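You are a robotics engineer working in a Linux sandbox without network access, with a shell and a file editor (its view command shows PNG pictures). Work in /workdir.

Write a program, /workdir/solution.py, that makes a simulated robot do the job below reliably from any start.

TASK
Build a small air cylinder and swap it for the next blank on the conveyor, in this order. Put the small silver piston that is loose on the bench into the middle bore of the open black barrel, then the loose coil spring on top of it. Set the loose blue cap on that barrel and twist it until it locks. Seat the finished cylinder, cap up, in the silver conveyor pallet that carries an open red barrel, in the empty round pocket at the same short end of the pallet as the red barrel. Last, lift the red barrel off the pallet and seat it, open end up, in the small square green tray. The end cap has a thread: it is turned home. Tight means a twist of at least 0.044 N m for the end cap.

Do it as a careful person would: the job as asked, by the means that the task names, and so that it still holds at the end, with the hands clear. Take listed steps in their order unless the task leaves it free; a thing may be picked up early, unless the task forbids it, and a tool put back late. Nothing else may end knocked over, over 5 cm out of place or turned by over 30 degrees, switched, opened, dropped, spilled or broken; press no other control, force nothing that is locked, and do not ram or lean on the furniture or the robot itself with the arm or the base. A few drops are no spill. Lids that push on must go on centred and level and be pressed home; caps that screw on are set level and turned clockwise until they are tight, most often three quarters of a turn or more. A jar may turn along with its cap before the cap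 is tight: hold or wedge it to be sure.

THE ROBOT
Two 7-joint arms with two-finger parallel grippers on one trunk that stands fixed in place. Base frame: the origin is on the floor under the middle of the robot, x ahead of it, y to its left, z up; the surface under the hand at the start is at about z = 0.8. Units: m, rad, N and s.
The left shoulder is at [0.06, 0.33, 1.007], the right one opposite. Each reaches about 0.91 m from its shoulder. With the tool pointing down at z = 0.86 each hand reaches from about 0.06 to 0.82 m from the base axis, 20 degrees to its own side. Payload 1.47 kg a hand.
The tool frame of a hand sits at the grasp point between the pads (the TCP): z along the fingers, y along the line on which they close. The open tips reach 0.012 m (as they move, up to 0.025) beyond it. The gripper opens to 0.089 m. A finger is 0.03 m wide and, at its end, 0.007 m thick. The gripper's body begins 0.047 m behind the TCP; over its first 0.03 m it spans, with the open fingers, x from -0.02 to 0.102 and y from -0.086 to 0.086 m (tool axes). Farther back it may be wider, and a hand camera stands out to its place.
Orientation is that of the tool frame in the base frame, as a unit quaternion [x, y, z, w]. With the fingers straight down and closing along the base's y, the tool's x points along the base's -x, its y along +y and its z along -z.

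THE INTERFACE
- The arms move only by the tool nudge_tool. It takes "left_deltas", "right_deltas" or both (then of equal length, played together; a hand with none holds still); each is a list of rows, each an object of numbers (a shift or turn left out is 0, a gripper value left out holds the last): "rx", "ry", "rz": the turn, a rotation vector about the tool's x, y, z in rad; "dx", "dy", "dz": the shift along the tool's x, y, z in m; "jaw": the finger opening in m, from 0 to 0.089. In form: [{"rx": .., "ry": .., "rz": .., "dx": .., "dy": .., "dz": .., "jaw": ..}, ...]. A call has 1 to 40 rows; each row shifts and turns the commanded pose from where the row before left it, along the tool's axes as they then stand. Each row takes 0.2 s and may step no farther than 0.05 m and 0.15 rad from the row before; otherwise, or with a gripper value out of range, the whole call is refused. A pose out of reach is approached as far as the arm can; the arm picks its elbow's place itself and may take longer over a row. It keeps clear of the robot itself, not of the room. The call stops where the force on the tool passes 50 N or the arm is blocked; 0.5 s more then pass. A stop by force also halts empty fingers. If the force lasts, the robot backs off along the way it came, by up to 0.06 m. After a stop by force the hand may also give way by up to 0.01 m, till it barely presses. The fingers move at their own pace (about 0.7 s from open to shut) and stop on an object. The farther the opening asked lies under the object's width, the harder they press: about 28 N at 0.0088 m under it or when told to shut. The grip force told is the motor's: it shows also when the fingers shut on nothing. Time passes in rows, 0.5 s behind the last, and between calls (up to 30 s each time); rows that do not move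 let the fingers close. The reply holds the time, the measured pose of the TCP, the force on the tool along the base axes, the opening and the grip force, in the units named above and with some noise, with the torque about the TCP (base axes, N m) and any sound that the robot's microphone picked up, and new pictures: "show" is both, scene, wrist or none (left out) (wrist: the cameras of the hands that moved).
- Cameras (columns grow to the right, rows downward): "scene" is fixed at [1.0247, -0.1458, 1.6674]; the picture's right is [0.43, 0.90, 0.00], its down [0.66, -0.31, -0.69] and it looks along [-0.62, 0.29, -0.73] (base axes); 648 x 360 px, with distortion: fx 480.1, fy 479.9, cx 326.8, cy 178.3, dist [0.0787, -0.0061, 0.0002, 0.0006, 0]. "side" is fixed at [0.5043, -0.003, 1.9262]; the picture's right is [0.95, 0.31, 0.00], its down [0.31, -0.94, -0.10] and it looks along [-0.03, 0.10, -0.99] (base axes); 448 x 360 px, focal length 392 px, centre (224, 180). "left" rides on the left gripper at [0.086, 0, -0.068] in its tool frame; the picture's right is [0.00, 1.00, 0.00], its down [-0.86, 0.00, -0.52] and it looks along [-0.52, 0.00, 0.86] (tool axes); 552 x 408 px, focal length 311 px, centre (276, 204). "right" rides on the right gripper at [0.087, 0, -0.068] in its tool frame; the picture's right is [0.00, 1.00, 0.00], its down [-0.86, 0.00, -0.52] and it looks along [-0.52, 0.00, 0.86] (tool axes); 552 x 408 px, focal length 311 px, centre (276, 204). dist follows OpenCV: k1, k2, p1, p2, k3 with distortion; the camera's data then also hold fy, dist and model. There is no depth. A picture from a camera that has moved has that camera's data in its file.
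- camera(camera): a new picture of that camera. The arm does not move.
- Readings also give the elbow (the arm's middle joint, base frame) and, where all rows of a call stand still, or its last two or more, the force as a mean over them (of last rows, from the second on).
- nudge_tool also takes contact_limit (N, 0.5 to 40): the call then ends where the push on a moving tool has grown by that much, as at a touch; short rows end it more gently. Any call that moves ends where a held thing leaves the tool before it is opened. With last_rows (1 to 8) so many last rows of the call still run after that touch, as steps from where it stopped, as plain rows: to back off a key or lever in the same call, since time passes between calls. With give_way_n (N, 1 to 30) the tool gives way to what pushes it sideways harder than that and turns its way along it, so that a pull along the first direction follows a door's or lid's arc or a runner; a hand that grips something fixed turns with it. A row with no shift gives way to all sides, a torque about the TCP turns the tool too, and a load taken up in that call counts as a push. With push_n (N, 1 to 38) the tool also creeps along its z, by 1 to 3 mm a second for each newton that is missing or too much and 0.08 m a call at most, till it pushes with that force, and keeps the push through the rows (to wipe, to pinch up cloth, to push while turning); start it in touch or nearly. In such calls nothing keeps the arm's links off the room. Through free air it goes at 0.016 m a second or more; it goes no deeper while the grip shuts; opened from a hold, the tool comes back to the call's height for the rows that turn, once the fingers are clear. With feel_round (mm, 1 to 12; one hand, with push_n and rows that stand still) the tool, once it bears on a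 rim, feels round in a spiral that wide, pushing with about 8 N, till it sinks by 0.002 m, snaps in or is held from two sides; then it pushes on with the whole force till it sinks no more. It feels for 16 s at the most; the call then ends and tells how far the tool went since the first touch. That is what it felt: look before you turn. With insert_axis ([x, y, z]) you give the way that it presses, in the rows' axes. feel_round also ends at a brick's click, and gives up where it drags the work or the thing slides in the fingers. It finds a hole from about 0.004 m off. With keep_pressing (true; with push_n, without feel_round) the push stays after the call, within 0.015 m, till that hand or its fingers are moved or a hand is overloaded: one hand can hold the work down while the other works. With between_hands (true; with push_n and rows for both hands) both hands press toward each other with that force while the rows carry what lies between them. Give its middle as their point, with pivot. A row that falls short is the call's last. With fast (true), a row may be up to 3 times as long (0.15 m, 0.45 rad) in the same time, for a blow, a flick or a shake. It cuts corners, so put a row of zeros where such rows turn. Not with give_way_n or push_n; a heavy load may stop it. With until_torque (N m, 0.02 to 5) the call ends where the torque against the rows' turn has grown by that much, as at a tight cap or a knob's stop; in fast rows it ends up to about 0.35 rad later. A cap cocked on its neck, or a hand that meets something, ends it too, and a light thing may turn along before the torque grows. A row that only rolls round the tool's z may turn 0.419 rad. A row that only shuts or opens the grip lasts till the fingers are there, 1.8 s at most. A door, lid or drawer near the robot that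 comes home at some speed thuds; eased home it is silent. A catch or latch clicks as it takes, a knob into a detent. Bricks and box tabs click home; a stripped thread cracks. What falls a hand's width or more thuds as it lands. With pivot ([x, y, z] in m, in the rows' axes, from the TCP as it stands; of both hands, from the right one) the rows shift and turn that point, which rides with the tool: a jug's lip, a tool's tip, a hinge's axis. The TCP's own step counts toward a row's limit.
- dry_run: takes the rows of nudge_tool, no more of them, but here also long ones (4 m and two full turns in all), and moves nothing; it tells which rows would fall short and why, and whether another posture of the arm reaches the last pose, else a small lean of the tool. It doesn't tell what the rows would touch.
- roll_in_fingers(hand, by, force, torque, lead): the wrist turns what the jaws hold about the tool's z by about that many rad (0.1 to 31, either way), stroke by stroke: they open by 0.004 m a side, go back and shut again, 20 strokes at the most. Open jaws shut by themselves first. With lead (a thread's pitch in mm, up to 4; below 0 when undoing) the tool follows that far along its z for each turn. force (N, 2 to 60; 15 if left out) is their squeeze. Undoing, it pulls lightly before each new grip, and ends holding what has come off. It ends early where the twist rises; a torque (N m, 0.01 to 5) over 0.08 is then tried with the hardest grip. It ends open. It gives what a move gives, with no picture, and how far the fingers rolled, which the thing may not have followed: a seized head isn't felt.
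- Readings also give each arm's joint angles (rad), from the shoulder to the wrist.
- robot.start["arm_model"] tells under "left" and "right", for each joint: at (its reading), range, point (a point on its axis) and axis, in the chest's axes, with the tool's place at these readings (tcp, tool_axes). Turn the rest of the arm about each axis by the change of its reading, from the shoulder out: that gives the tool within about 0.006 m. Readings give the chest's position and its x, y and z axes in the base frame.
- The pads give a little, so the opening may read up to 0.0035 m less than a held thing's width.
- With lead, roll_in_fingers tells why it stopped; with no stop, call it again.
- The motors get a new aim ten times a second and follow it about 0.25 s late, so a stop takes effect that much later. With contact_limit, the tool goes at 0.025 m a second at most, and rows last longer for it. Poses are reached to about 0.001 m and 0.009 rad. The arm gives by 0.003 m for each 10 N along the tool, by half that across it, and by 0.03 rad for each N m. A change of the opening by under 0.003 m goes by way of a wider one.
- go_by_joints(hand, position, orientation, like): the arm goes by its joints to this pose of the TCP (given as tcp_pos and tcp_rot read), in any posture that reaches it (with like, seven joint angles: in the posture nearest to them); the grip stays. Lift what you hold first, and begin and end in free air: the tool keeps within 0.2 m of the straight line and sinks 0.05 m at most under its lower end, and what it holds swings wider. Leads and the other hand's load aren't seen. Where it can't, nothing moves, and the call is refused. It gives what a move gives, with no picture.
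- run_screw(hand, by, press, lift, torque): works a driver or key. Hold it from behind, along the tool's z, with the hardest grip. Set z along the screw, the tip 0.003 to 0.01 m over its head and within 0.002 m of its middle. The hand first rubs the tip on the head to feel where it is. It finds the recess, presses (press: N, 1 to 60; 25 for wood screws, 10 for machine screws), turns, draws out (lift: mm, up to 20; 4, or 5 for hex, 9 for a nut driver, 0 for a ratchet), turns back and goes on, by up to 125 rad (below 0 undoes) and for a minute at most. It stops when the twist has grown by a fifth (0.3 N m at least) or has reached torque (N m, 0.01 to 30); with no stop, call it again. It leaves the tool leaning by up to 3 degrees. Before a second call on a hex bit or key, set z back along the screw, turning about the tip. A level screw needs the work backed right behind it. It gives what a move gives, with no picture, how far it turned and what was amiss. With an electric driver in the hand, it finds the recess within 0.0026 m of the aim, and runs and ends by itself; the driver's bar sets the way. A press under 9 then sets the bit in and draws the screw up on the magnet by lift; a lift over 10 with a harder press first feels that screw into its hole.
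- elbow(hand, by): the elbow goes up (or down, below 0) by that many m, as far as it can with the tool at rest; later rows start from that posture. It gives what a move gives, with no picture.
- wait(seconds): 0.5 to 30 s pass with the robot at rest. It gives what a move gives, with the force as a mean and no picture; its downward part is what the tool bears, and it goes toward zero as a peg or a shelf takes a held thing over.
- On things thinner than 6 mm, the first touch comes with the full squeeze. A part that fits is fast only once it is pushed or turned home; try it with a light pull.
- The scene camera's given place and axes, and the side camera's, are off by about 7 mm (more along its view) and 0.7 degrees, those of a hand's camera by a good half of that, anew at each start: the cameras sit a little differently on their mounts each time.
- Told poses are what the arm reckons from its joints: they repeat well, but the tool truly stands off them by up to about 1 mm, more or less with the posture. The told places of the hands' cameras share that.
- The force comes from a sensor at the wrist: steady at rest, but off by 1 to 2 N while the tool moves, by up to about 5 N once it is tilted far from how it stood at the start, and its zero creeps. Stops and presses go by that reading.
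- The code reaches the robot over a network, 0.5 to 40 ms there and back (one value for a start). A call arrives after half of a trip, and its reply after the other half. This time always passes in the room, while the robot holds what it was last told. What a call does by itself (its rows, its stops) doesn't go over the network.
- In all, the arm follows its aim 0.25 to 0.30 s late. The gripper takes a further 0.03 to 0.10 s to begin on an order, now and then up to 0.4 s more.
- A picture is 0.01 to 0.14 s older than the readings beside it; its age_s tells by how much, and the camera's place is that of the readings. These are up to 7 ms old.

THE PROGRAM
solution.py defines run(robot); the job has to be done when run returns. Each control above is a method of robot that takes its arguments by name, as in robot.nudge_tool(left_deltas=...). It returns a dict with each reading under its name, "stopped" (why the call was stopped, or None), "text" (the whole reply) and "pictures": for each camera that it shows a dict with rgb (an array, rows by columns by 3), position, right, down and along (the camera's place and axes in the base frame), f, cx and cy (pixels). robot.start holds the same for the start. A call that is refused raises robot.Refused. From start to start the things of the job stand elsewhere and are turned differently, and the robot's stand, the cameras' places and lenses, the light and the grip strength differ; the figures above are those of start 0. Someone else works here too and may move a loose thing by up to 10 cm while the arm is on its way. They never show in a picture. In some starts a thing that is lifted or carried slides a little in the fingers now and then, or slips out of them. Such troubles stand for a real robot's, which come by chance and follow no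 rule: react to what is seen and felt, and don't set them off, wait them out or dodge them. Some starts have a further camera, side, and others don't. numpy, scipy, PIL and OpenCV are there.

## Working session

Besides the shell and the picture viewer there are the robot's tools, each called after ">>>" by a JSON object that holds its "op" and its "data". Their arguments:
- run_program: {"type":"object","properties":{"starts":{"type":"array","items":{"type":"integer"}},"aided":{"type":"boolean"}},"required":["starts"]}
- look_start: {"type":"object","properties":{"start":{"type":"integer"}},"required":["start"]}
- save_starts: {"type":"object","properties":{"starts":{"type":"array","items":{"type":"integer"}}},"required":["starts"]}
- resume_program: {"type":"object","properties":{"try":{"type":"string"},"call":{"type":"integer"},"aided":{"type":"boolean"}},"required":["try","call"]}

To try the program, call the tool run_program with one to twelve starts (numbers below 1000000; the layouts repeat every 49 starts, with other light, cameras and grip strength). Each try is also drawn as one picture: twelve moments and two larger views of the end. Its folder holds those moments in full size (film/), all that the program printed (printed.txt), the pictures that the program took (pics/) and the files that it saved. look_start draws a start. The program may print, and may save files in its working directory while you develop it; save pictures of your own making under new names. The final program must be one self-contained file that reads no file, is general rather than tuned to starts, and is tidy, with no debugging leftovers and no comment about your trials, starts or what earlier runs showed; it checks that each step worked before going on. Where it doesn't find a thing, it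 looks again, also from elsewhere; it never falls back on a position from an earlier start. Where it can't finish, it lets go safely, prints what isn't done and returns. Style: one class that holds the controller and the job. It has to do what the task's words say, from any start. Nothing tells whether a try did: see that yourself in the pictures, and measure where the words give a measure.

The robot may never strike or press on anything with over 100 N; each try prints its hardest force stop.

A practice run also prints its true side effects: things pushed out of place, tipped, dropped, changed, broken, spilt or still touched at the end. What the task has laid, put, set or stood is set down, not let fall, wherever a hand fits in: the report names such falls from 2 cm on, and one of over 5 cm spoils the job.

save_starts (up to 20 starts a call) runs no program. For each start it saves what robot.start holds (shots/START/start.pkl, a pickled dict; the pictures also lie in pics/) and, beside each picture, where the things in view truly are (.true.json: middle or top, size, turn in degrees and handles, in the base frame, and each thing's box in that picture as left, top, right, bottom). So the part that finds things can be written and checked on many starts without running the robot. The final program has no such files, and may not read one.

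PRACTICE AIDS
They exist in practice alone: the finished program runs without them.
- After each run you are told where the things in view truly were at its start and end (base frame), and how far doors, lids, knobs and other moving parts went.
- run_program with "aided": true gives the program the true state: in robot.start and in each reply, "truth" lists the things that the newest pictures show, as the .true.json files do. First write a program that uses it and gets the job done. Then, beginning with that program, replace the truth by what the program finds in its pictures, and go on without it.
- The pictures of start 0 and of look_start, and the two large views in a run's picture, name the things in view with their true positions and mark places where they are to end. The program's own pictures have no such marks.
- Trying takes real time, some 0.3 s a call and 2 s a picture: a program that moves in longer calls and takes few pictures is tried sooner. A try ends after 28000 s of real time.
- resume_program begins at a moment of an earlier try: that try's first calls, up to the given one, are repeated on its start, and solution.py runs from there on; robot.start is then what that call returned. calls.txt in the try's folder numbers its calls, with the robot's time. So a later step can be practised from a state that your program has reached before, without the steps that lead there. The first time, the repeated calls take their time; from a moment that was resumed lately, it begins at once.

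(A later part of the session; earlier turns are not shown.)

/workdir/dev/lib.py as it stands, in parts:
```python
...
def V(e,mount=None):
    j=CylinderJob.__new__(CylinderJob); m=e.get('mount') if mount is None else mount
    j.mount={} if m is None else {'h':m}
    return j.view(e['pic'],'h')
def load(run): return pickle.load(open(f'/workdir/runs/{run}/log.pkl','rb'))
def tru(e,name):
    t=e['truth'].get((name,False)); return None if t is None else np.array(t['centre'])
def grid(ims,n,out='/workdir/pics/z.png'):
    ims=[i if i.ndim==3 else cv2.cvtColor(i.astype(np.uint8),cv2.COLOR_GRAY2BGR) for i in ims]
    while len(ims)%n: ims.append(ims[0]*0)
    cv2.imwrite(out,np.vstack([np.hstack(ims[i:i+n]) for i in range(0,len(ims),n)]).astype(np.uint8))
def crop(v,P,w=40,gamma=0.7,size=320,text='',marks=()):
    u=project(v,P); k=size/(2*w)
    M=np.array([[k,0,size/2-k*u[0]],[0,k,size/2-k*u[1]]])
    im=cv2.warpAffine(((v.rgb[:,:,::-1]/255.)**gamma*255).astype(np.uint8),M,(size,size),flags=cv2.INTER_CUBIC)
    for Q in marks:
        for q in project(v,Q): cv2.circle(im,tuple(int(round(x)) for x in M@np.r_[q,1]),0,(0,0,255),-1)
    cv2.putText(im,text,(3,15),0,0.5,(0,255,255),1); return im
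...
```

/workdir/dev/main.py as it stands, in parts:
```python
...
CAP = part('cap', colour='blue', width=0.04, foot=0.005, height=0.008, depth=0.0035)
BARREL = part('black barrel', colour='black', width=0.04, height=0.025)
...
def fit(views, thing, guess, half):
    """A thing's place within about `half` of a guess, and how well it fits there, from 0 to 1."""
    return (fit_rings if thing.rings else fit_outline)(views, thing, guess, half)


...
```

```bash
cd /workdir; cat runs/017_start16/say.txt | cut -c1-200 | tail -150
```

```text
 167.7    target [ 0.1427 -0.0532] 0.5714
 167.7    miss [0.5549 0.5915]
 168.9 look 57 hover call 164 slid [0.7 0.2 0.5] 1
 168.9    in hand [ 1.1764 -0.3337] 0.7778
 168.9    target [-0.1967 -0.1047] 0.5595
 168.9    miss [-0.0972 -0.3326]
 170.2 look 58 hover call 166 slid [0.8 0.4 0.5] 0
 170.2    in hand [ 1.0406 -0.7352] 0.7361
 170.2    target [-0.0956  0.3929] 0.5833
 170.2    miss [-0.1137 -0.0285]
 171.5 PECK cap 0.0 height 25.3346
 173.7 look 59 hover call 170 slid [ 1.   0.5 -0.1] 1
 173.7    in hand [ 1.0169 -0.8952] 0.7778
 173.7    target [ 0.0602 -0.1489] 0.5476
 173.7    miss [-0.5138  0.5474]
 174.9 look 60 hover call 172 slid [0.9 0.5 0.1] 1
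 174.9    in hand [ 1.2055 -0.5689] 0.75
 174.9    target [ 0.0643 -0.1773] 0.5833
 174.9    miss [0.2764 0.2777]
 176.2 look 61 hover call 174 slid [0.6 0.4 0.1] 1
 176.2    in hand [ 1.0526 -0.3187] 0.7778
 176.2    target [ 0.0367 -0.1657] 0.5714
 176.2    miss [0.2072 0.1468]
 177.5 PECK cap 0.0 height 25.137
 179.5 look 62 hover call 178 slid [ 0.8 -0.   0.3] 0
 179.5    in hand [ 1.2596 -0.4207] 0.7778
 179.5    target [-0.4842  0.2537] 0.5595
 179.5    miss [-1.1688 -0.3578]
 180.7 look 63 hover call 180 slid [ 0.7 -0.2  0.3] 0
 180.7    in hand [ 1.1523 -0.596 ] 0.7361
 180.7    target [0.0011 0.0254] 0.5595
 180.7    miss [-0.1617 -0.4133]
 182.0 look 64 hover call 182 slid [0.8 0.3 0.3] 0
 182.0    in hand [ 1.1152 -0.6512] 0.7639
 182.0    target [-0.1559 -0.0555] 0.5833
 182.0    miss [-0.2217  0.2362]
 183.2 look 65 hover call 184 slid [0.9 0.4 0.3] 0
 183.2    in hand [ 1.2763 -0.6023] 0.75
 183.2    target [0.1523 0.0484] 0.5833
 183.2    miss [-0.1049  0.2379]
 184.6 PECK cap 0.0 height 25.0371
 186.8 look 66 hover call 188 slid [ 0.8 -0.  -0.1] 1
 186.8    in hand [ 0.7727 -0.4558] 0.7639
 186.8    target [-0.0884  0.2056] 0.5357
 186.8    miss [-0.7492  0.6353]
 188.0 look 67 hover call 190 slid [ 1.1 -0.4  0.1] 1
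 188.0    in hand [ 1.5712 -0.9455] 0.7361
 188.0    target [0.4061 0.0256] 0.5595
 188.0    miss [0.1163 0.3517]
 189.3 look 68 hover call 192 slid [ 1.1 -0.   0. ] 1
 189.3    in hand [ 1.0224 -0.5797] 0.7222
 189.3    target [-0.3777 -0.1552] 0.5714
 189.3    miss [ 0.0672 -0.3606]
 190.5 look 69 hover call 194 slid [1.  0.1 0. ] 1
 190.5    in hand [ 1.0655 -0.7463] 0.75
 190.5    target [0.008  0.0665] 0.5595
 190.5    miss [-0.1011 -0.0746]
 191.9 PECK cap 0.0 height 24.9356
 194.1 look 70 hover call 198 slid [1.1 0.2 0.1] 0
 194.1    in hand [ 0.9837 -0.4099] 0.75
 194.1    target [-0.3707  0.2987] 0.5357
 194.1    miss [-1.4777  0.1233]
 195.3 look 71 hover call 200 slid [ 1.4 -0.   0. ] 0
 195.3    in hand [ 0.7597 -0.6647] 0.7361
 195.3    target [-0.1072  0.1485] 0.5595
 195.3    miss [0.1553 0.4259]
 196.6 look 72 hover call 202 slid [ 1.2 -0.4 -0.1] 1
 196.6    in hand [ 0.8026 -0.5625] 0.7083
 196.6    target [ 0.052  -0.0721] 0.5833
 196.6    miss [ 0.9489 -0.4674]
 197.8 look 73 hover call 204 slid [0.8 0.1 0.1] 1
 197.8    in hand [ 0.7529 -0.3789] 0.7639
 197.8    target [-0.0583 -0.1032] 0.5476
 197.8    miss [-0.7895 -0.4654]
 199.1 look 74 hover call 206 slid [1.  0.1 0.3] 1
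 199.1    in hand [ 1.1598 -0.2845] 0.7639
 199.1    target [ 0.0915 -0.0458] 0.5595
 199.1    miss [-0.4535  0.3331]
 200.6 PECK cap 0.0 height 25.0345
 202.7 look 75 hover call 210 slid [ 1.1 -0.2  0. ] 0
 202.7    in hand [ 0.3422 -0.3107] 0.7222
 202.7    target [-0.3065  0.7541] 0.5714
 202.7    miss [-0.2479 -0.2147]
 203.9 look 76 hover call 212 slid [ 1.2 -0.   0.1] 0
 203.9    in hand [ 0.5201 -0.2253] 0.7222
 203.9    target [-0.0313 -0.0923] 0.5595
 203.9    miss [-0.3123  0.0047]
 205.2 look 77 hover call 214 slid [0.7 0.6 0.1] 1
 205.2    in hand [ 0.7343 -0.1703] 0.7222
 205.2    target [-0.0199 -0.1167] 0.5714
 205.2    miss [-0.267 -0.031]
 206.6 PECK cap 0.0 height 24.6403
 208.9 look 78 hover call 218 slid [1.  0.1 0.1] 0
 208.9    in hand [0.4905 0.1106] 0.7083
 208.9    target [-0.7705  1.0754] 0.5476
 208.9    miss [-1.6665  0.2037]
 210.2 look 79 hover call 220 slid [ 0.9 -0.4  0.4] 0
 210.2    in hand [ 0.8107 -0.4516] 0.6944
 210.2    target [ 0.2366 -0.025 ] 0.5714
 210.2    miss [-0.5949 -0.2087]
 211.4 look 80 hover call 222 slid [ 1.  -0.   0.5] 1
 211.4    in hand [0.9961 0.0887] 0.7361
 211.4    target [-0.3188 -0.2125] 0.5714
 211.4    miss [0.1546 0.4308]
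 212.6 look 81 hover call 224 slid [0.6 0.5 0.4] 1
 212.6    in hand [ 0.9207 -0.0484] 0.6944
 212.6    target [0.1165 0.1423] 0.5833
 212.6    miss [0.2679 0.0504]
 214.2 PECK cap 0.0 height 24.7374
 216.3 look 82 hover call 228 slid [ 0.7 -0.3  0.4] 0
 216.3    in hand [0.2776 0.0127] 0.7222
 216.3    target [0.2486 0.1098] 0.5595
 216.3    miss [-0.312  -0.4829]
 217.6 look 83 hover call 230 slid [ 0.9 -0.1  0.1] 0
 217.6    in hand [0.4574 0.0089] 0.7222
 217.6    target [-0.1225 -0.1957] 0.5714
 217.6    miss [-0.1486 -0.1369]
 218.9 PECK cap 0.0 height 24.9374
 221.3 look 84 hover call 234 slid [ 0.7 -0.  -0.3] 1
 221.3    in hand [0.721  0.1042] 0.7222
 221.3    target [ 0.153 -0.014] 0.5833
 221.3    miss [-0.6279 -0.1145]
 222.5 look 85 hover call 236 slid [1.2 0.1 0.6] 1
 222.5    in hand [ 0.9369 -0.0044] 0.6944
 222.5    target [0.0026 0.1744] 0.5833
 222.5    miss [-0.5616  0.0703]
 223.8 look 86 hover call 238 slid [1.  0.1 0.8] 1
 223.8    in hand [1.1104 0.2406] 0.6944
 223.8    target [-0.1191 -0.1485] 0.5833
 223.8    miss [0.2766 0.0037]
 225.2 PECK cap 0.0 height 25.3348
 227.4 look 87 hover call 242 slid [ 0.8 -0.4 -0.3] 0
 227.4    in hand [0.4723 0.1276] 0.7361
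 227.4    target [0.4764 0.2581] 0.5595
 227.4    miss [-0.5843 -0.6805]
 228.6 look 88 hover call 244 slid [ 0.8 -0.4 -0.4] 0
 228.6    in hand [0.374  0.1795] 0.7361
 228.6    target [-0.0289  0.0252] 0.5595
 228.6    miss [-0.5027 -0.6979]
 229.8 look 89 hover call 246 slid [ 0.8 -0.3 -0.2] 0
 229.8    in hand [0.5635 0.4631] 0.7222
 229.8    target [-0.0492 -0.1437] 0.5714
 229.8    miss [-0.3485  0.116 ]
 231.1 look 90 hover call 248 slid [ 1.2 -0.4 -0.2] 0
 231.1    in hand [0.7531 0.6068] 0.7361
 231.1    target [-0.1046 -0.0418] 0.5833
 231.1    miss [-0.0232 -0.0517]
 232.5 PECK cap 0.0 height 25.0348
 233.3 TROUBLE the cap found no way into the barrel
 233.3  left [0.3339, 0.324, 0.8566] F [-0.2, -0.4, -0.6] jaw 0.0391 26.8 
```

```bash
cd /workdir; cat runs/017_start2/say.txt | cut -c1-200; cat runs/017_start2/printed.txt | tail -5; tail -3 runs/017_start2/calls.txt
```

```text
   0.0 STEP piston
   7.0 look 0 cal call 3
   8.6 look 1 cal call 5
  11.2 look 2 cal call 7
  13.9 look 3 cal call 9
  15.5 look 4 cal call 11
  15.5 mount [ 1.6704  5.1546 -4.8142  3.2953 -2.4771  4.3182] [ 0.416  -0.0616  0.8   ] 0.9262
  19.5 look 5 piston call 13
  22.5 look 6 piston call 15
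  25.5 look 7 piston call 17
  25.5 located piston [0.439  0.0174 0.8   ] [0.  0.4 0. ] 0.3111
  31.5 grip right [0.4454, 0.0146, 0.8397] F [0.2, 0.0, 0.6] jaw 0.0075 25.4 
  31.5 point [ 7.0476 -0.4789 39.6862]
  34.9 look 8 black barrel call 24 slid [-0.6 -0.6  0.3] 0
  34.9 located black barrel [ 0.4157 -0.0614  0.8   ] [-0.2905  0.1683 -0.    ] 0.9643
  36.3 look 9 hover call 26 slid [-0.5 -0.6 -0.5] 0
  36.3    in hand [-0.6368 -0.0673] 0.9007
  36.3    target [ 0.1494 -0.06  ] 0.8095
  36.3    miss [ 0.51   -0.1433]
  37.5 look 10 hover call 28 slid [-0.6  0.2 -0.1] 1
  37.5    in hand [-1.0814 -0.02  ] 0.9022
  37.5    target [ 0.0761 -0.0285] 0.8095
  37.5    miss [ 0.2114 -0.2258]
  38.8 look 11 hover call 30 slid [-0.1 -0.1 -0. ] 1
  38.8    in hand [-0.9734  0.1484] 0.8661
  38.8    target [-0.0377  0.0967] 0.7976
  38.8    miss [-0.0622 -0.16  ]
  40.5 PECK piston 0 height 22.8875
  42.5 look 12 hover call 34 slid [-0.4 -0.1  0.6] 0
  42.5    in hand [-0.6374 -0.0604] 0.847
  42.5    target [0.0575 0.0776] 0.7857
  42.5    miss [0.1875 0.4671]
  43.7 look 13 hover call 36 slid [-0.6 -0.7 -0.4] 0
  43.7    in hand [-0.8849 -0.2587] 0.8315
  43.7    target [ 0.0482 -0.0649] 0.7857
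  43.7    miss [0.1754 0.0812]
  47.4 PECK piston -0.4 height 11.9045
  51.1 look 14 check call 41
  53.7 look 15 check call 44
  53.7 STEP spring
  58.1 look 16 survey call 48
  59.9 look 17 spring call 50
  62.9 look 18 spring call 52
  65.9 look 19 spring call 54
  65.9 located spring [ 0.336 -0.036  0.8  ] [0. 0. 0.] 0.423
  72.1 grip right [0.3366, -0.0363, 0.8349] F [0.1, -0.3, 0.5] jaw 0.0151 25.4 
  72.1 point [ 0.724  -0.0428 34.8989]
  75.7 look 20 black barrel call 61 slid [ 0.2 -0.  -0.5] 1
  75.7 located black barrel [ 0.4159 -0.0615  0.8   ] [-0.1021 -0.1221 -0.    ] 0.9762
  77.3 look 21 hover call 63 slid [ 0.1 -0.   0.1] 1
  77.3    in hand [0.1923 0.114 ] 0.5769
  77.3    target [0.2558 0.0246] 0.7738
  77.3    miss [0.0254 0.3405]
  78.5 look 22 hover call 65 slid [-0.  -0.6  0.3] 0
  78.5    in hand [0.3306 0.144 ] 0.585
  78.5    target [-0.2067 -0.0124] 0.7738
  78.5    miss [-0.0316 -0.3364]
  79.8 look 23 hover call 67 slid [ 0.1 -0.5  0.2] 1
  79.8    in hand [0.3306 0.144 ] 0.5857
  79.8    target [0.1438 0.0929] 0.7738
  79.8    miss [ 0.0194 -0.1545]
  82.2 PECK spring 0 height 16.2011
  86.0 look 24 check call 72
  87.4 look 25 check call 74
  87.4 STEP cap
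  91.8 look 26 survey call 78
  93.7 look 27 cap call 80
  93.7 located cap [ 0.389  -0.1996  0.8   ] [-0.0259  0.4329 -0.    ] 1.0
  98.1 cap top 0.8082
 103.8 grip right [0.3891, -0.1998, 0.8287] F [0.1, -0.4, 0.0] jaw 0.04 25.9 
 103.8 point [ 0.229   0.1363 28.4636]
 107.4 look 28 black barrel call 90 slid [-0.4  0.2  0.3] 0
 107.4 located black barrel [ 0.416  -0.0614  0.8   ] [-0.0473  0.0176 -0.    ] 0.9643
 109.0 look 29 hover call 92 slid [-0.2 -0.5  0. ] 0
 109.0    in hand [ 0.502  -0.0115] 0.7917
 109.0    target [ 0.2988 -0.4152] 0.5595
 109.0    miss [-0.9282 -0.183 ]
 110.2 look 30 hover call 94 slid [-0.3 -0.5 -0.1] 0
 110.2    in hand [ 0.2253 -0.1059] 0.8056
 110.2    target [-0.0539  0.0084] 0.5714
 110.2    miss [0.6983 0.2352]
 111.5 look 31 hover call 96 slid [ 0.  -0.5 -0.1] 0
 111.5    in hand [0.4473 0.0493] 0.8333
 111.5    target [0.0548 0.1018] 0.5714
 111.5    miss [-0.5372 -0.0926]
 112.7 look 32 hover call 98 slid [-0.1  0.1  0. ] 1
 112.7    in hand [0.5404 0.3275] 0.75
 112.7    target [0.1292 0.0647] 0.5833
 112.7    miss [-0.0254 -0.1991]
 114.2 PECK cap 0.0 height 24.9374
 116.3 look 33 hover call 102 slid [-0.3 -0.7 -0.1] 0
 116.3    in hand [0.6618 0.23  ] 0.7778
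 116.3    target [-0.1961  0.1085] 0.5595
 116.3    miss [-0.0433  0.2583]
 117.7 PECK cap 0.0 height 24.9357
 119.9 look 34 hover call 106 slid [-0.5 -0.4  0.5] 0
 119.9    in hand [0.6481 0.1283] 0.8194
 119.9    target [-0.2514 -0.1183] 0.5357
 119.9    miss [-0.8719 -0.3919]
 121.1 look 35 hover call 108 slid [-0.7 -0.4  0.6] 0
 121.1    in hand [0.4087 0.1894] 0.8194
 121.1    target [ 0.1987 -0.1499] 0.5714
 121.1    miss [-0.1032  0.1567]
 122.7 PECK cap 0.0 height 25.0381
 124.9 look 36 hover call 112 slid [-0.6  0.1  0.5] 0
 124.9    in hand [0.7804 0.2629] 0.7778
 124.9    target [-0.1456  0.4429] 0.5595
 124.9    miss [0.2312 0.2569]
 126.1 look 37 hover call 114 slid [-0.8 -0.3 -0.1] 1
 126.1    in hand [0.3675 0.1203] 0.7778
 126.1    target [-0.1417 -0.4516] 0.5238
 126.1    miss [-0.0158 -0.2531]
 128.0 PECK cap 0.0 height 21.8382
 129.5 STEP tighten
 132.7 look 38 survey call 119
 134.5 look 39 cylinder call 121
 134.5 located cylinder [ 0.4165 -0.0622  0.8   ] [0.4906 0.7892 0.    ] 0.9762
 139.4 top [ 0.3094 -0.1892  1.9364]
 147.7 STOP right [0.4197, -0.0602, 0.8543] F [-0.4, -0.9, 2.5] jaw 0.0216 0.1 stopped in row 31 (right hand): the torque grew by the amount asked; the commanded pose is now the measured on
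 147.7 turned 47.75 True
 149.8 STOP right [0.4223, -0.0582, 0.8542] F [-0.5, -0.9, 1.8] jaw 0.0216 0.5 stopped in row 9 (right hand): the torque grew by the amount asked; the commanded pose is now the measured one
 149.8 turned 1.2167 True
 150.6 STEP cylinder
 164.9 look 40 cal call 133
 166.5 look 41 cal call 135
 170.3 look 42 cal call 138
 172.9 look 43 cal call 140
 174.5 look 44 cal call 142
 174.5 mount [ 0.0879  2.8284 -2.2016  5.8262 -8.9807 -5.1176] [ 0.4217 -0.0556  0.8   ] 0.9595
 179.0 look 45 red barrel call 145
 180.4 look 46 red barrel call 147
 180.4 located red barrel [0.7102 0.2092 0.9641] [-0.772   1.2108 -0.9338] 0.8393
 182.0 look 47 pallet call 149
 183.7 look 48 pocket call 151
 185.1 look 49 pocket call 153
 185.1 pocket [0.7104 0.2756 0.9641] [-0.6  1.6  0. ] 0.872
 191.4 look 50 cylinder call 158
 191.4 located cylinder [ 0.4216 -0.0557  0.8   ] [-0.1317 -0.0742 -0.    ] 0.9643
 198.2 grip left [0.417, -0.0507, 0.8382] F [0.4, -0.1, 0.0] jaw 0.04 25.9 
 198.2 point [-13.7183   0.2177  36.2904]
 208.3 look 51 hover call 168 slid [-0.1  0.2  2.3] 0
 208.3    in hand [ 0.5113 -0.5036] 1.0
 208.3    miss [-0.8874  1.2763]
 209.5 look 52 hover call 170 slid [0.2 0.1 2.4] 0
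 209.5    in hand [ 0.4519 -0.7394] 0.9861
 209.5    miss [0.2019 0.3239]
 210.7 look 53 hover call 172 slid [ 0.3 -0.2  2.3] 1
 210.7    in hand [ 0.4801 -0.7365] 0.9861
 210.7    miss [ 0.0971 -0.9688]
 212.0 look 54 hover call 174 slid [-0.1  1.1  2.2] 1
 212.0    in hand [ 0.1302 -0.1451] 1.0
 212.0    miss [ 0.1501 -0.3626]
 213.2 look 55 hover call 176 slid [-0.   0.4  2.3] 0
 213.2    in hand [ 0.5284 -0.7991] 0.9722
 213.2    miss [-0.1079  0.6878]
 216.2 PECK cylinder 0 height 1.0768
 219.2 look 56 check call 180
 219.2 STEP blank
 227.7 look 57 survey call 185
 234.5 look 58 red barrel call 188
 235.9 look 59 red barrel call 190
 235.9 located red barrel [0.7103 0.2092 0.9635] [ 0.1102 -0.0143 -0.5875] 0.8214
 242.1 grip left [0.7039, 0.211, 1.0017] F [0.3, -0.8, 0.5] jaw 0.0395 25.0 
 242.1 point [-13.8895   0.6254  36.2251]
 251.3 look 60 tray call 199 slid [ 1.5  1.  -0.4] 0
 251.3 located tray [ 0.5519 -0.2063  0.8   ] [-1.0794  1.6521 -0.    ] 1.0
 253.2 look 61 hover call 201 slid [ 1.   0.2 -0.9] 0
 253.2    in hand [-0.1737 -0.4525] 0.8571
 253.2    target [ 0.7953 -0.6301] 0.4583
 253.2    miss [0.941  0.1533]
 254.4 look 62 hover call 203 slid [ 1.6  0.7 -0.5] 0
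 254.4    in hand [-0.2268 -0.312 ] 0.8095
 254.4    target [-0.2231 -0.0862] 0.4583
 254.4    miss [-0.3588  0.0923]
 255.6 look 63 hover call 205 slid [ 2.1  0.3 -0.5] 0
 255.6    in hand [ 0.0044 -0.4981] 0.7976
 255.6    target [ 0.1979 -0.0862] 0.4583
 255.6    miss [-0.0148 -0.24  ]
 258.4 PECK red barrel 0 height 2.5724
 262.7 look 64 check call 210
210 262.7 s camera
211 264.7 s nudge_tool
212 269.1 s nudge_tool
```

```bash
cd /workdir; cat > dev/t.py <<'E'
exec(open('/workdir/dev/lib.py').read())
for run in ('017_start16','017_start2'):
    L=load(run)
    last=None
    for i,e in enumerate(L):
        if e['held'] and e['held'][0]=='cap' and e['tag']=='hover' and (i+1==len(L) or True):
            c=e['truth'][('end cap',False)]; b=e['truth'][('narrow-bore barrel',False)]
            s=e['truth'].get(('coil spring',False)); p=e['truth'].get(('small piston',False))
            at,now=e['pose']
            print(i,(c['yaw']-b['yaw'])%120-120,c['yaw'],b['yaw'],'off',(np.array(c['centre'])-b['centre'])*1000,c['tilt'],b['tilt'],'spr',s and ((np.array(s['centre'])-b['centre'])*1000,s['tilt']),'pis',p and (np.array(p['centre'])-b['centre'])*1000)
    print(c);print(b)
E
python3 dev/t.py; head -80 runs/017_start16/say.txt | cut -c1-160
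```

```text
35 -8.0 -35.0 93.0 off [-1.  0. 18.] 0 0 spr (array([ 1., -1.,  3.]), 0) pis [0. 0. 1.]
36 -8.0 -35.0 93.0 off [ 0.  1. 18.] 0 0 spr (array([ 1., -1.,  3.]), 0) pis [0. 0. 1.]
37 -8.0 -35.0 93.0 off [ 1.  0. 18.] 1 0 spr (array([ 1., -1.,  3.]), 0) pis [0. 0. 1.]
38 -8.0 -35.0 93.0 off [ 1.  1. 18.] 0 0 spr (array([ 1., -1.,  3.]), 0) pis [0. 0. 1.]
39 -113.0 -20.0 93.0 off [ 0.  0. 18.] 0 0 spr (array([ 1., -1.,  3.]), 0) pis [0. 0. 1.]
40 -113.0 -20.0 93.0 off [ 0.  1. 18.] 1 0 spr (array([ 1., -1.,  3.]), 0) pis [0. 0. 1.]
41 -113.0 -20.0 93.0 off [ 0.  2. 18.] 0 0 spr (array([ 1., -1.,  3.]), 0) pis [0. 0. 1.]
42 -113.0 -20.0 93.0 off [ 0.  1. 18.] 0 0 spr (array([ 1., -1.,  3.]), 0) pis [0. 0. 1.]
43 -113.0 -20.0 93.0 off [ 0.  1. 18.] 0 0 spr (array([ 1., -1.,  3.]), 0) pis [0. 0. 1.]
44 -98.0 -5.0 93.0 off [ 0.  0. 18.] 1 0 spr (array([ 1., -1.,  3.]), 0) pis [0. 0. 1.]
45 -97.0 -4.0 93.0 off [ 0.  1. 18.] 0 0 spr (array([ 1., -1.,  3.]), 0) pis [0. 0. 1.]
46 -83.0 10.0 93.0 off [ 0.  1. 18.] 0 0 spr (array([ 0., -1.,  3.]), 0) pis [0. 0. 1.]
47 -83.0 10.0 93.0 off [-1.  1. 18.] 1 0 spr (array([ 0., -1.,  3.]), 0) pis [0. 0. 1.]
48 -67.0 26.0 93.0 off [ 1.  0. 17.] 1 0 spr (array([0., 0., 3.]), 0) pis [0. 0. 1.]
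49 -67.0 26.0 93.0 off [-1.  0. 17.] 1 0 spr (array([0., 0., 3.]), 0) pis [0. 0. 1.]
50 -67.0 26.0 93.0 off [-1.  1. 17.] 0 0 spr (array([0., 0., 3.]), 0) pis [0. 0. 1.]
51 -67.0 26.0 93.0 off [-1.  1. 17.] 1 0 spr (array([0., 0., 3.]), 0) pis [0. 0. 1.]
52 -67.0 26.0 93.0 off [-1.  1. 17.] 1 0 spr (array([0., 0., 3.]), 0) pis [0. 0. 1.]
53 -53.0 40.0 93.0 off [ 0.  0. 18.] 0 0 spr (array([0., 0., 3.]), 0) pis [0. 0. 1.]
54 -53.0 40.0 93.0 off [-1.  0. 18.] 0 0 spr (array([0., 0., 3.]), 0) pis [0. 0. 1.]
55 -38.0 55.0 93.0 off [ 0.  0. 18.] 1 0 spr (array([0., 0., 3.]), 0) pis [0. 0. 1.]
56 -38.0 55.0 93.0 off [-1.  1. 18.] 1 0 spr (array([0., 0., 3.]), 0) pis [0. 0. 1.]
57 -38.0 55.0 93.0 off [-1.  0. 18.] 1 0 spr (array([0., 0., 3.]), 0) pis [0. 0. 1.]
58 -37.0 56.0 93.0 off [-1.  0. 18.] 0 0 spr (array([0., 0., 3.]), 0) pis [0. 0. 1.]
59 -23.0 70.0 93.0 off [-1.  0. 18.] 1 0 spr (array([-1.,  0.,  3.]), 0) pis [-1.  0.  1.]
60 -23.0 70.0 93.0 off [-2.  0. 18.] 1 0 spr (array([-1.,  0.,  3.]), 0) pis [-1.  0.  1.]
61 -22.0 71.0 93.0 off [-2.  0. 18.] 1 0 spr (array([-1.,  0.,  3.]), 0) pis [-1.  0.  1.]
62 -15.0 77.0 92.0 off [ 0.  0. 18.] 0 0 spr (array([0., 0., 3.]), 0) pis [0. 0. 1.]
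63 -15.0 77.0 92.0 off [-1.  0. 18.] 0 0 spr (array([0., 0., 3.]), 0) pis [0. 0. 1.]
64 -15.0 77.0 92.0 off [-1.  0. 18.] 0 0 spr (array([0., 0., 3.]), 0) pis [0. 0. 1.]
65 -15.0 77.0 92.0 off [-1.  0. 18.] 0 0 spr (array([0., 0., 3.]), 0) pis [0. 0. 1.]
66 -29.0 63.0 92.0 off [ 0.  1. 18.] 1 0 spr (array([-1.,  0.,  3.]), 0) pis [0. 0. 1.]
67 -29.0 63.0 92.0 off [-1.  1. 18.] 1 0 spr (array([-1.,  0.,  3.]), 0) pis [0. 0. 1.]
68 -29.0 63.0 92.0 off [-1.  0. 18.] 1 0 spr (array([-1.,  0.,  3.]), 0) pis [0. 0. 1.]
69 -29.0 63.0 92.0 off [-1.  0. 18.] 1 0 spr (array([-1.,  0.,  3.]), 0) pis [0. 0. 1.]
70 -46.0 47.0 93.0 off [ 0.  0. 18.] 0 0 spr (array([-1.,  1.,  3.]), 0) pis [-1.  1.  1.]
71 -46.0 47.0 93.0 off [-1.  1. 18.] 0 0 spr (array([-1.,  1.,  3.]), 0) pis [-1.  1.  1.]
72 -46.0 47.0 93.0 off [-2.  1. 18.] 1 0 spr (array([-1.,  1.,  3.]), 0) pis [-1.  1.  1.]
73 -46.0 47.0 93.0 off [-1.  0. 18.] 1 0 spr (array([-1.,  1.,  3.]), 0) pis [-1.  1.  1.]
74 -46.0 47.0 93.0 off [-1.  1. 18.] 1 0 spr (array([-1.,  1.,  3.]), 0) pis [-1.  1.  1.]
75 -60.0 33.0 93.0 off [ 0.  0. 18.] 0 0 spr (array([0., 0., 3.]), 0) pis [0. 0. 1.]
76 -60.0 33.0 93.0 off [ 0.  0. 18.] 0 0 spr (array([0., 0., 3.]), 0) pis [0. 0. 1.]
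77 -60.0 33.0 93.0 off [-1.  0. 18.] 1 0 spr (array([0., 0., 3.]), 0) pis [0. 0. 1.]
78 -76.0 17.0 93.0 off [ 1.  0. 18.] 0 0 spr (array([0., 0., 3.]), 0) pis [1. 0. 1.]
79 -76.0 17.0 93.0 off [ 0.  1. 18.] 0 0 spr (array([0., 0., 3.]), 0) pis [1. 0. 1.]
80 -76.0 17.0 93.0 off [ 0.  2. 18.] 1 0 spr (array([0., 0., 3.]), 0) pis [1. 0. 1.]
81 -76.0 17.0 93.0 off [-1.  2. 18.] 1 0 spr (array([0., 0., 3.]), 0) pis [1. 0. 1.]
82 -90.0 3.0 93.0 off [ 0.  1. 18.] 0 0 spr (array([0., 0., 3.]), 0) pis [1. 0. 1.]
83 -90.0 3.0 93.0 off [ 0.  1. 18.] 0 0 spr (array([0., 0., 3.]), 0) pis [1. 0. 1.]
84 -106.0 -13.0 93.0 off [ 0.  1. 18.] 1 0 spr (array([0., 0., 3.]), 0) pis [1. 0. 1.]
85 -105.0 -12.0 93.0 off [ 0.  1. 17.] 1 0 spr (array([0., 0., 3.]), 0) pis [1. 0. 1.]
86 -105.0 -12.0 93.0 off [ 0.  2. 17.] 1 0 spr (array([0., 0., 3.]), 0) pis [1. 0. 1.]
87 -1.0 -28.0 93.0 off [ 0.  1. 18.] 0 0 spr (array([0., 0., 3.]), 0) pis [1. 0. 1.]
88 -1.0 -28.0 93.0 off [ 0.  1. 18.] 0 0 spr (array([0., 0., 3.]), 0) pis [1. 0. 1.]
89 -1.0 -28.0 93.0 off [ 1.  1. 18.] 0 0 spr (array([0., 0., 3.]), 0) pis [1. 0. 1.]
90 -1.0 -28.0 93.0 off [ 1.  1. 18.] 0 0 spr (array([0., 0., 3.]), 0) pis [1. 0. 1.]
{'name': 'end cap', 'centre': [0.334, 0.323, 0.83], 'size': [0.04, 0.04, 0.008], 'yaw': -28.0, 'tilt': 0, 'foot_top_z': [0.825, 0.834]}
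{'name': 'narrow-bore barrel', 'centre': [0.333, 0.322, 0.812], 'size': [0.04, 0.04, 0.025], 'yaw': 93.0, 'tilt': 0, 'foot_top_z': [0.8, 0.825]}
29 -28.0 -75.0 73.0 off [ 0.  0. 18.] 0 0 spr (array([0., 0., 3.]), 0) pis [0. 1. 1.]
30 -28.0 -75.0 73.0 off [ 1. -1. 18.] 0 0 spr (array([0., 0., 3.]), 0) pis [0. 1. 1.]
31 -28.0 -75.0 73.0 off [ 0.  0. 18.] 0 0 spr (array([0., 0., 3.]), 0) pis [0. 1. 1.]
32 -28.0 -75.0 73.0 off [ 1.  0. 18.] 1 0 spr (array([0., 0., 3.]), 0) pis [0. 1. 1.]
33 -43.0 -90.0 73.0 off [ 0. -1. 18.] 0 0 spr (array([0., 0., 3.]), 0) pis [0. 1. 1.]
34 -57.0 -104.0 73.0 off [ 0.  0. 18.] 0 0 spr (array([0., 0., 3.]), 0) pis [0. 1. 1.]
35 -57.0 -104.0 73.0 off [ 0. -1. 18.] 0 0 spr (array([0., 0., 3.]), 0) pis [0. 1. 1.]
36 -73.0 -120.0 73.0 off [ 0. -1. 17.] 0 0 spr (array([0., 0., 3.]), 0) pis [0. 1. 1.]
37 -73.0 -120.0 73.0 off [ 0. -1. 18.] 1 0 spr (array([0., 0., 3.]), 0) pis [0. 1. 1.]
{'name': 'end cap', 'centre': [0.416, -0.063, 0.83], 'size': [0.04, 0.04, 0.008], 'yaw': -120.0, 'tilt': 1, 'foot_top_z': [0.826, 0.834]}
{'name': 'narrow-bore barrel', 'centre': [0.416, -0.062, 0.812], 'size': [0.04, 0.04, 0.025], 'yaw': 73.0, 'tilt': 0, 'foot_top_z': [0.8, 0.825]}
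   0.0 STEP piston
  14.6 look 0 cal call 4
  16.2 look 1 cal call 6
  18.8 look 2 cal call 8
  22.6 look 3 cal call 11
  24.2 look 4 cal call 13
  24.2 mount [ 0.0359  0.1488  5.5282 -1.0646 -1.2069 -4.2096] [0.3362 0.3205 0.8   ] 0.969
  28.4 look 5 piston call 15
  32.6 look 6 piston call 18
  35.6 look 7 piston call 20
  35.6 located piston [0.3116 0.2566 0.8   ] [-0.4  1.6  0. ] 0.2794
  41.6 grip left [0.3151, 0.262, 0.8394] F [0.0, -0.2, 0.0] jaw 0.008 27.8 
  41.6 point [ 6.353  -0.4238 39.411 ]
  45.0 look 8 black barrel call 27 slid [ 1.7 -0.2 -0.5] 0
  45.0 located black barrel [0.3364 0.3205 0.8   ] [ 0.1541 -0.0366 -0.    ] 0.9643
  46.4 look 9 hover call 29 slid [ 0.9 -0.6 -0.6] 0
  46.4    in hand [-0.1646  0.391 ] 0.6509
  46.4    target [-0.1664 -0.0858] 0.7976
  46.4    miss [-0.2452 -0.6039]
  47.7 look 10 hover call 31 slid [ 1.1 -0.4  0.2] 1
  47.7    in hand [-0.3292  0.782 ] 0.4836
  47.7    target [0.1225 0.2513] 0.7976
  47.7    miss [0.1489 0.1117]
  49.4 PECK piston 0 height 22.6582
  51.4 look 11 hover call 35 slid [ 0.5 -0.6 -0. ] 0
  51.4    in hand [-0.5934  0.1339] 0.6306
  51.4    target [ 0.0346 -0.2201] 0.8095
  51.4    miss [ 0.1755 -0.8906]
  52.6 look 12 hover call 37 slid [ 0.6  0.4 -0.5] 2
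  52.6    in hand [-0.7396  0.8382] 0.7491
  52.6    target [-0.0332  0.183 ] 0.7857
  52.6    miss [ 0.2482 -0.5062]
  53.8 look 13 hover call 39 slid [ 1.3  0.1 -0.4] 0
  53.8    in hand [-0.3886  0.3728] 0.5595
  53.8    target [0.0303 0.0453] 0.7976
  53.8    miss [0.0276 0.9402]
  55.1 look 14 hover call 41 slid [ 1.5 -0.3 -0.6] 1
  55.1    in hand [-0.1874 -0.4634] 0.5384
  55.1    target [-0.04   -0.1671] 0.7976
  55.1    miss [-0.138   0.4627]
  56.3 look 15 hover call 43 slid [ 0.4 -0.5 -0.7] 0
  56.3    in hand [-0.8166  0.1145] 0.5527
  56.3    target [ 0.0961 -0.1129] 0.7976
  56.3    miss [ 0.336  -0.8859]
  59.8 PECK piston -0.4 height 11.6996
  63.5 look 16 check call 48
  64.9 look 17 check call 50
  64.9 STEP spring
  66.9 look 18 survey call 52
  68.7 look 19 spring call 54
  71.8 look 20 spring call 56
  74.8 look 21 spring call 58
  74.8 located spring [0.395  0.2934 0.8   ] [-1.   0.4  0. ] 0.44
  81.1 grip left [0.3943, 0.2933, 0.8347] F [0.1, -0.1, 0.2] jaw 0.0152 26.2 
  81.1 point [-0.4805 -0.7159 34.6965]
  85.5 look 22 black barrel call 66 slid [ 0.5 -0.4 -0.4] 1
  85.5 located black barrel [0.3359 0.3204 0.8   ] [-0.5063  0.0078 -0.    ] 0.9881
  87.1 look 23 hover call 68 slid [ 0.   0.4 -0.3] 1
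  87.1    in hand [-1.9482  0.2541] 0.5884
  87.1    target [0.2985 0.12  ] 0.7619
  87.1    miss [ 2.3658 -0.178 ]
  88.3 look 24 hover call 70 slid [ 0.1  0.4 -0.4] 1
  88.3    in hand [-2.075   0.7377] 0.5832
  88.3    target [-0.3732 -0.0782] 0.75
  88.3    miss [ 0.5691 -0.5545]
  89.6 look 25 hover call 72 slid [-0.3  0.3 -0.2] 1
  89.6    in hand [-2.262   0.8065] 0.6285
  89.6    target [0.2299 0.3248] 0.7381
  89.6    miss [-0.6253  0.4501]
  90.9 look 26 hover call 74 slid [-0.1 -0.2 -0.2] 0
  90.9    in hand [-1.9276  0.5697] 0.617
  90.9    target [-0.1421 -0.3342] 0.7619
  90.9    miss [-0.3313  0.2587]
  92.1 look 27 hover call 76 slid [-0.  -0.4 -0.3] 1
  92.1    in hand [-1.5592 -0.1355] 0.5578
  92.1    target [-0.029   0.2281] 0.7738
  92.1    miss [0.0815 0.4134]
  93.6 PECK spring 0 height 23.1164
  95.5 look 28 hover call 80 slid [ 0.4 -0.6  0. ] 0
  95.5    in hand [-1.8007  0.086 ] 0.5836
```

```bash
cd /workdir; sed -n 80,135p runs/017_start16/say.txt | cut -c1-160; cat > dev/t.py <<'E'
exec(open('/workdir/dev/lib.py').read())
L=load('017_start16')
ims=[]
for i in (8,22,30,31,33,34,47,52,81):
    e=L[i]; v=V(e); 
    P=tru(e,'end cap') if e['tag']=='cap' else tru(e,'narrow-bore barrel')+[0,0,0.01]
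    ims.append(crop(v,P,w=85,gamma=0.5,size=420,text=f"{i} {e['tag']}"))
grid(ims,3)
E
python3 dev/t.py
```

```text
  95.5    in hand [-1.8007  0.086 ] 0.5836
  95.5    target [0.132  0.3924] 0.6905
  95.5    miss [ 0.8606 -0.2841]
  96.8 look 29 hover call 82 slid [ 0.3 -0.5  0.1] 0
  96.8    in hand [-1.9688 -0.0614] 0.5935
  96.8    target [ 0.1942 -0.121 ] 0.7619
  96.8    miss [0.0488 0.0531]
  99.2 PECK spring -0.4 height 16.1031
 103.0 look 30 check call 87
 104.4 look 31 check call 89
 104.4 STEP cap
 108.8 look 32 survey call 93
 110.6 look 33 cap call 95
 110.6 located cap [0.4254 0.2541 0.8   ] [-0.5824  1.0875 -0.    ] 1.0
 116.2 cap top 0.8082
 122.1 grip left [0.4246, 0.2544, 0.8284] F [-0.1, 0.0, -0.1] jaw 0.0391 26.7 
 122.1 point [ 0.057  -0.799  28.1658]
 125.7 look 34 black barrel call 106 slid [ 0.8 -0.  -0.3] 0
 125.7 located black barrel [0.3359 0.3202 0.8   ] [-0.3449 -0.6768 -0.    ] 0.9524
 127.3 look 35 hover call 108 slid [ 0.7  0.3 -0.2] 0
 127.3    in hand [0.6005 0.4637] 0.7222
 127.3    target [0.4514 0.8431] 0.5357
 127.3    miss [-1.4227 -0.9317]
 128.6 look 36 hover call 110 slid [ 0.9  0.5 -0.2] 0
 128.6    in hand [0.8722 0.7654] 0.7083
 128.6    target [-0.0849 -0.119 ] 0.5833
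 128.6    miss [ 0.0498 -0.4487]
 129.8 look 37 hover call 112 slid [ 1.2 -0.1 -0.1] 1
 129.8    in hand [0.8327 0.7998] 0.7361
 129.8    target [-0.0704  0.08  ] 0.5714
 129.8    miss [-0.3023  0.2225]
 131.1 look 38 hover call 114 slid [ 0.5  0.3 -0.2] 0
 131.1    in hand [0.7634 1.1235] 0.7083
 131.1    target [-0.1133  0.1846] 0.5714
 131.1    miss [-0.1065  0.1439]
 132.4 PECK cap 0.0 height 24.8383
 134.8 look 39 hover call 118 slid [ 1.2 -0.   0.2] 0
 134.8    in hand [0.5829 0.4775] 0.6806
 134.8    target [ 0.0284 -0.1315] 0.5833
 134.8    miss [-0.4488 -0.4602]
 136.0 look 40 hover call 120 slid [0.4 0.3 0.1] 1
 136.0    in hand [0.5382 0.211 ] 0.7083
 136.0    target [0.1572 0.1977] 0.5833
 136.0    miss [-0.4087 -0.1528]
 137.2 look 41 hover call 122 slid [0.5 0.1 0.3] 0
 137.2    in hand [0.651  0.2144] 0.6667
 137.2    target [-0.1022 -0.3218] 0.5833
 137.2    miss [ 0.9014 -0.3314]
 138.5 look 42 hover call 124 slid [0.5 0.1 0.3] 0
 138.5    in hand [0.7106 0.1085] 0.6806
 138.5    target [0.0569 0.1075] 0.5833
 138.5    miss [-0.264  -0.1428]
 139.8 look 43 hover call 126 slid [0.5 0.1 0.4] 0
 139.8    in hand [0.8158 0.1241] 0.7222
 139.8    target [0.0094 0.0063] 0.5833
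 139.8    miss [-0.3766 -0.1669]
```

View /workdir/pics/z.png

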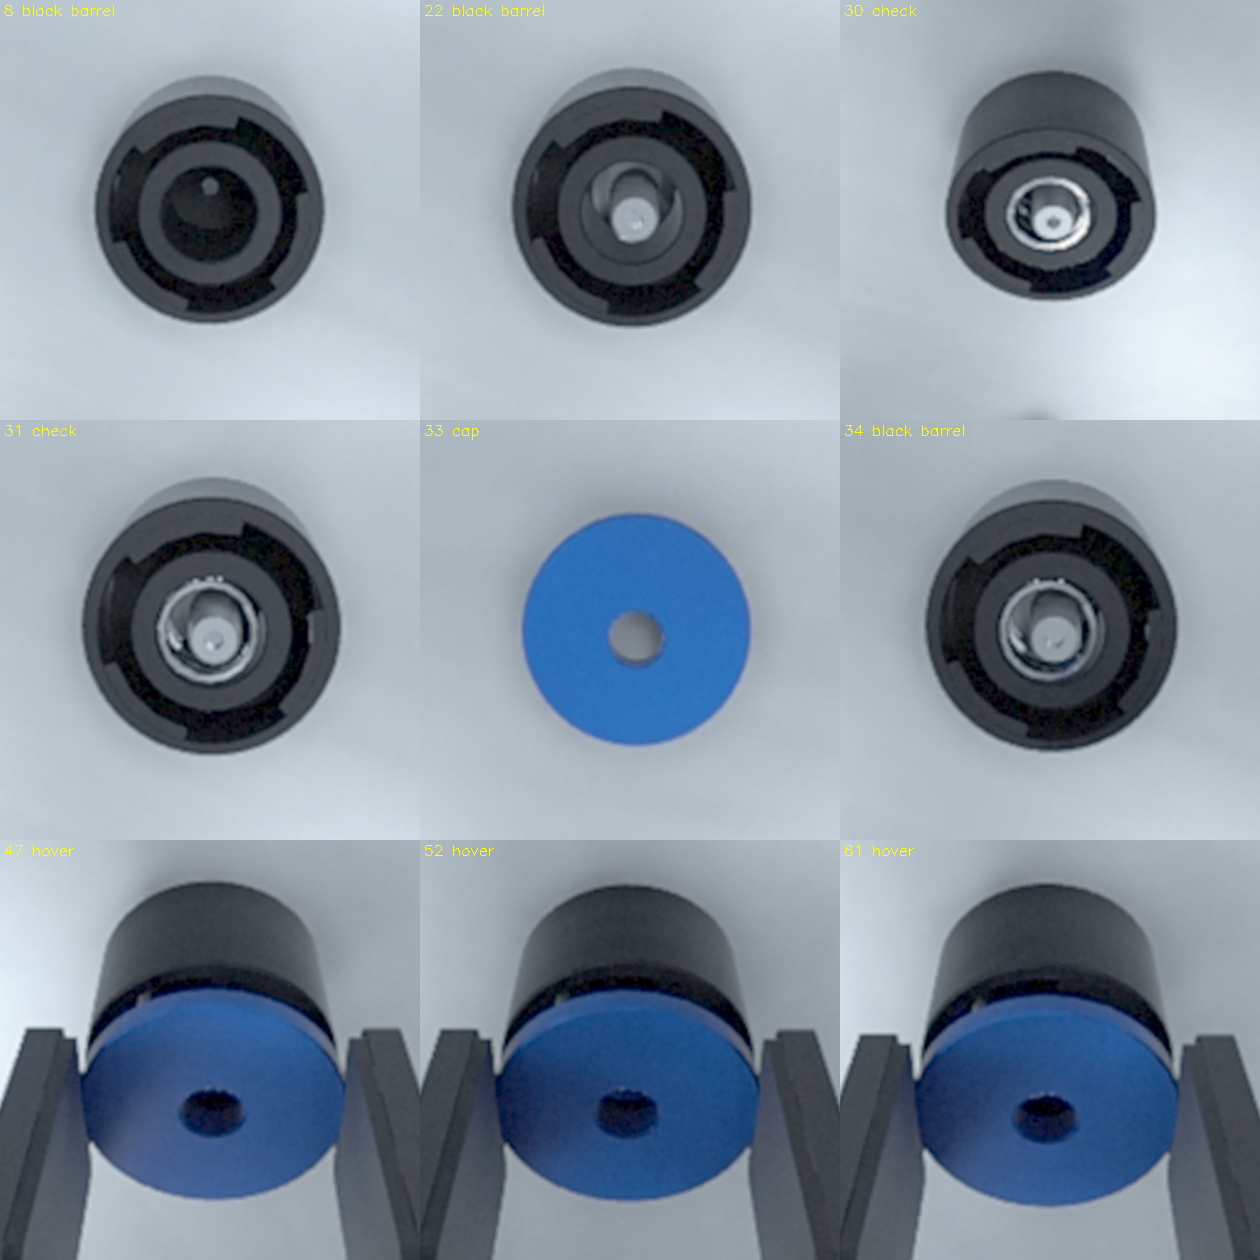

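```bash
cd /workdir; cat > dev/t.py <<'E'
exec(open('/workdir/dev/lib.py').read())
ims=[]
for run,idx in (('017_start16',(8,34,47,52)),('017_start2',(8,28,36,37))):
  L=load(run)
  for i in idx:
    e=L[i]; v=V(e)
    b=e['truth'][('narrow-bore barrel',False)]
    P,_=fit([v],BARREL,np.r_[b['centre'][:2],0.8],0.003)
    def ray(P,yaw,z): 
        return np.array([P+[r*np.cos(np.radians(yaw+k)),r*np.sin(np.radians(yaw+k)),z] for r in np.linspace(0.021,0.025,12) for k in (0,120,240)])
    if e['tag']=='hover':
        c=e['truth'][('end cap',False)]
        at,now=e['pose']; C,_=fit([v],CAP,at+now@e['held'][1],0.003)
        ims.append(crop(v,P+[0,0,0.025],w=75,gamma=0.4,size=480,text=f"{i} {e['tag']} cap {c['yaw']} bar {b['yaw']}",marks=[ray(C,c['yaw'],0.001)]))
    else:
        ims.append(crop(v,P+[0,0,0.025],w=55,gamma=0.4,size=480,text=f"{i} {e['tag']} bar {b['yaw']}",marks=[ray(P,b['yaw'],0.025)]))
grid(ims,4)
E
python3 dev/t.py
```

```text
(no output)
```

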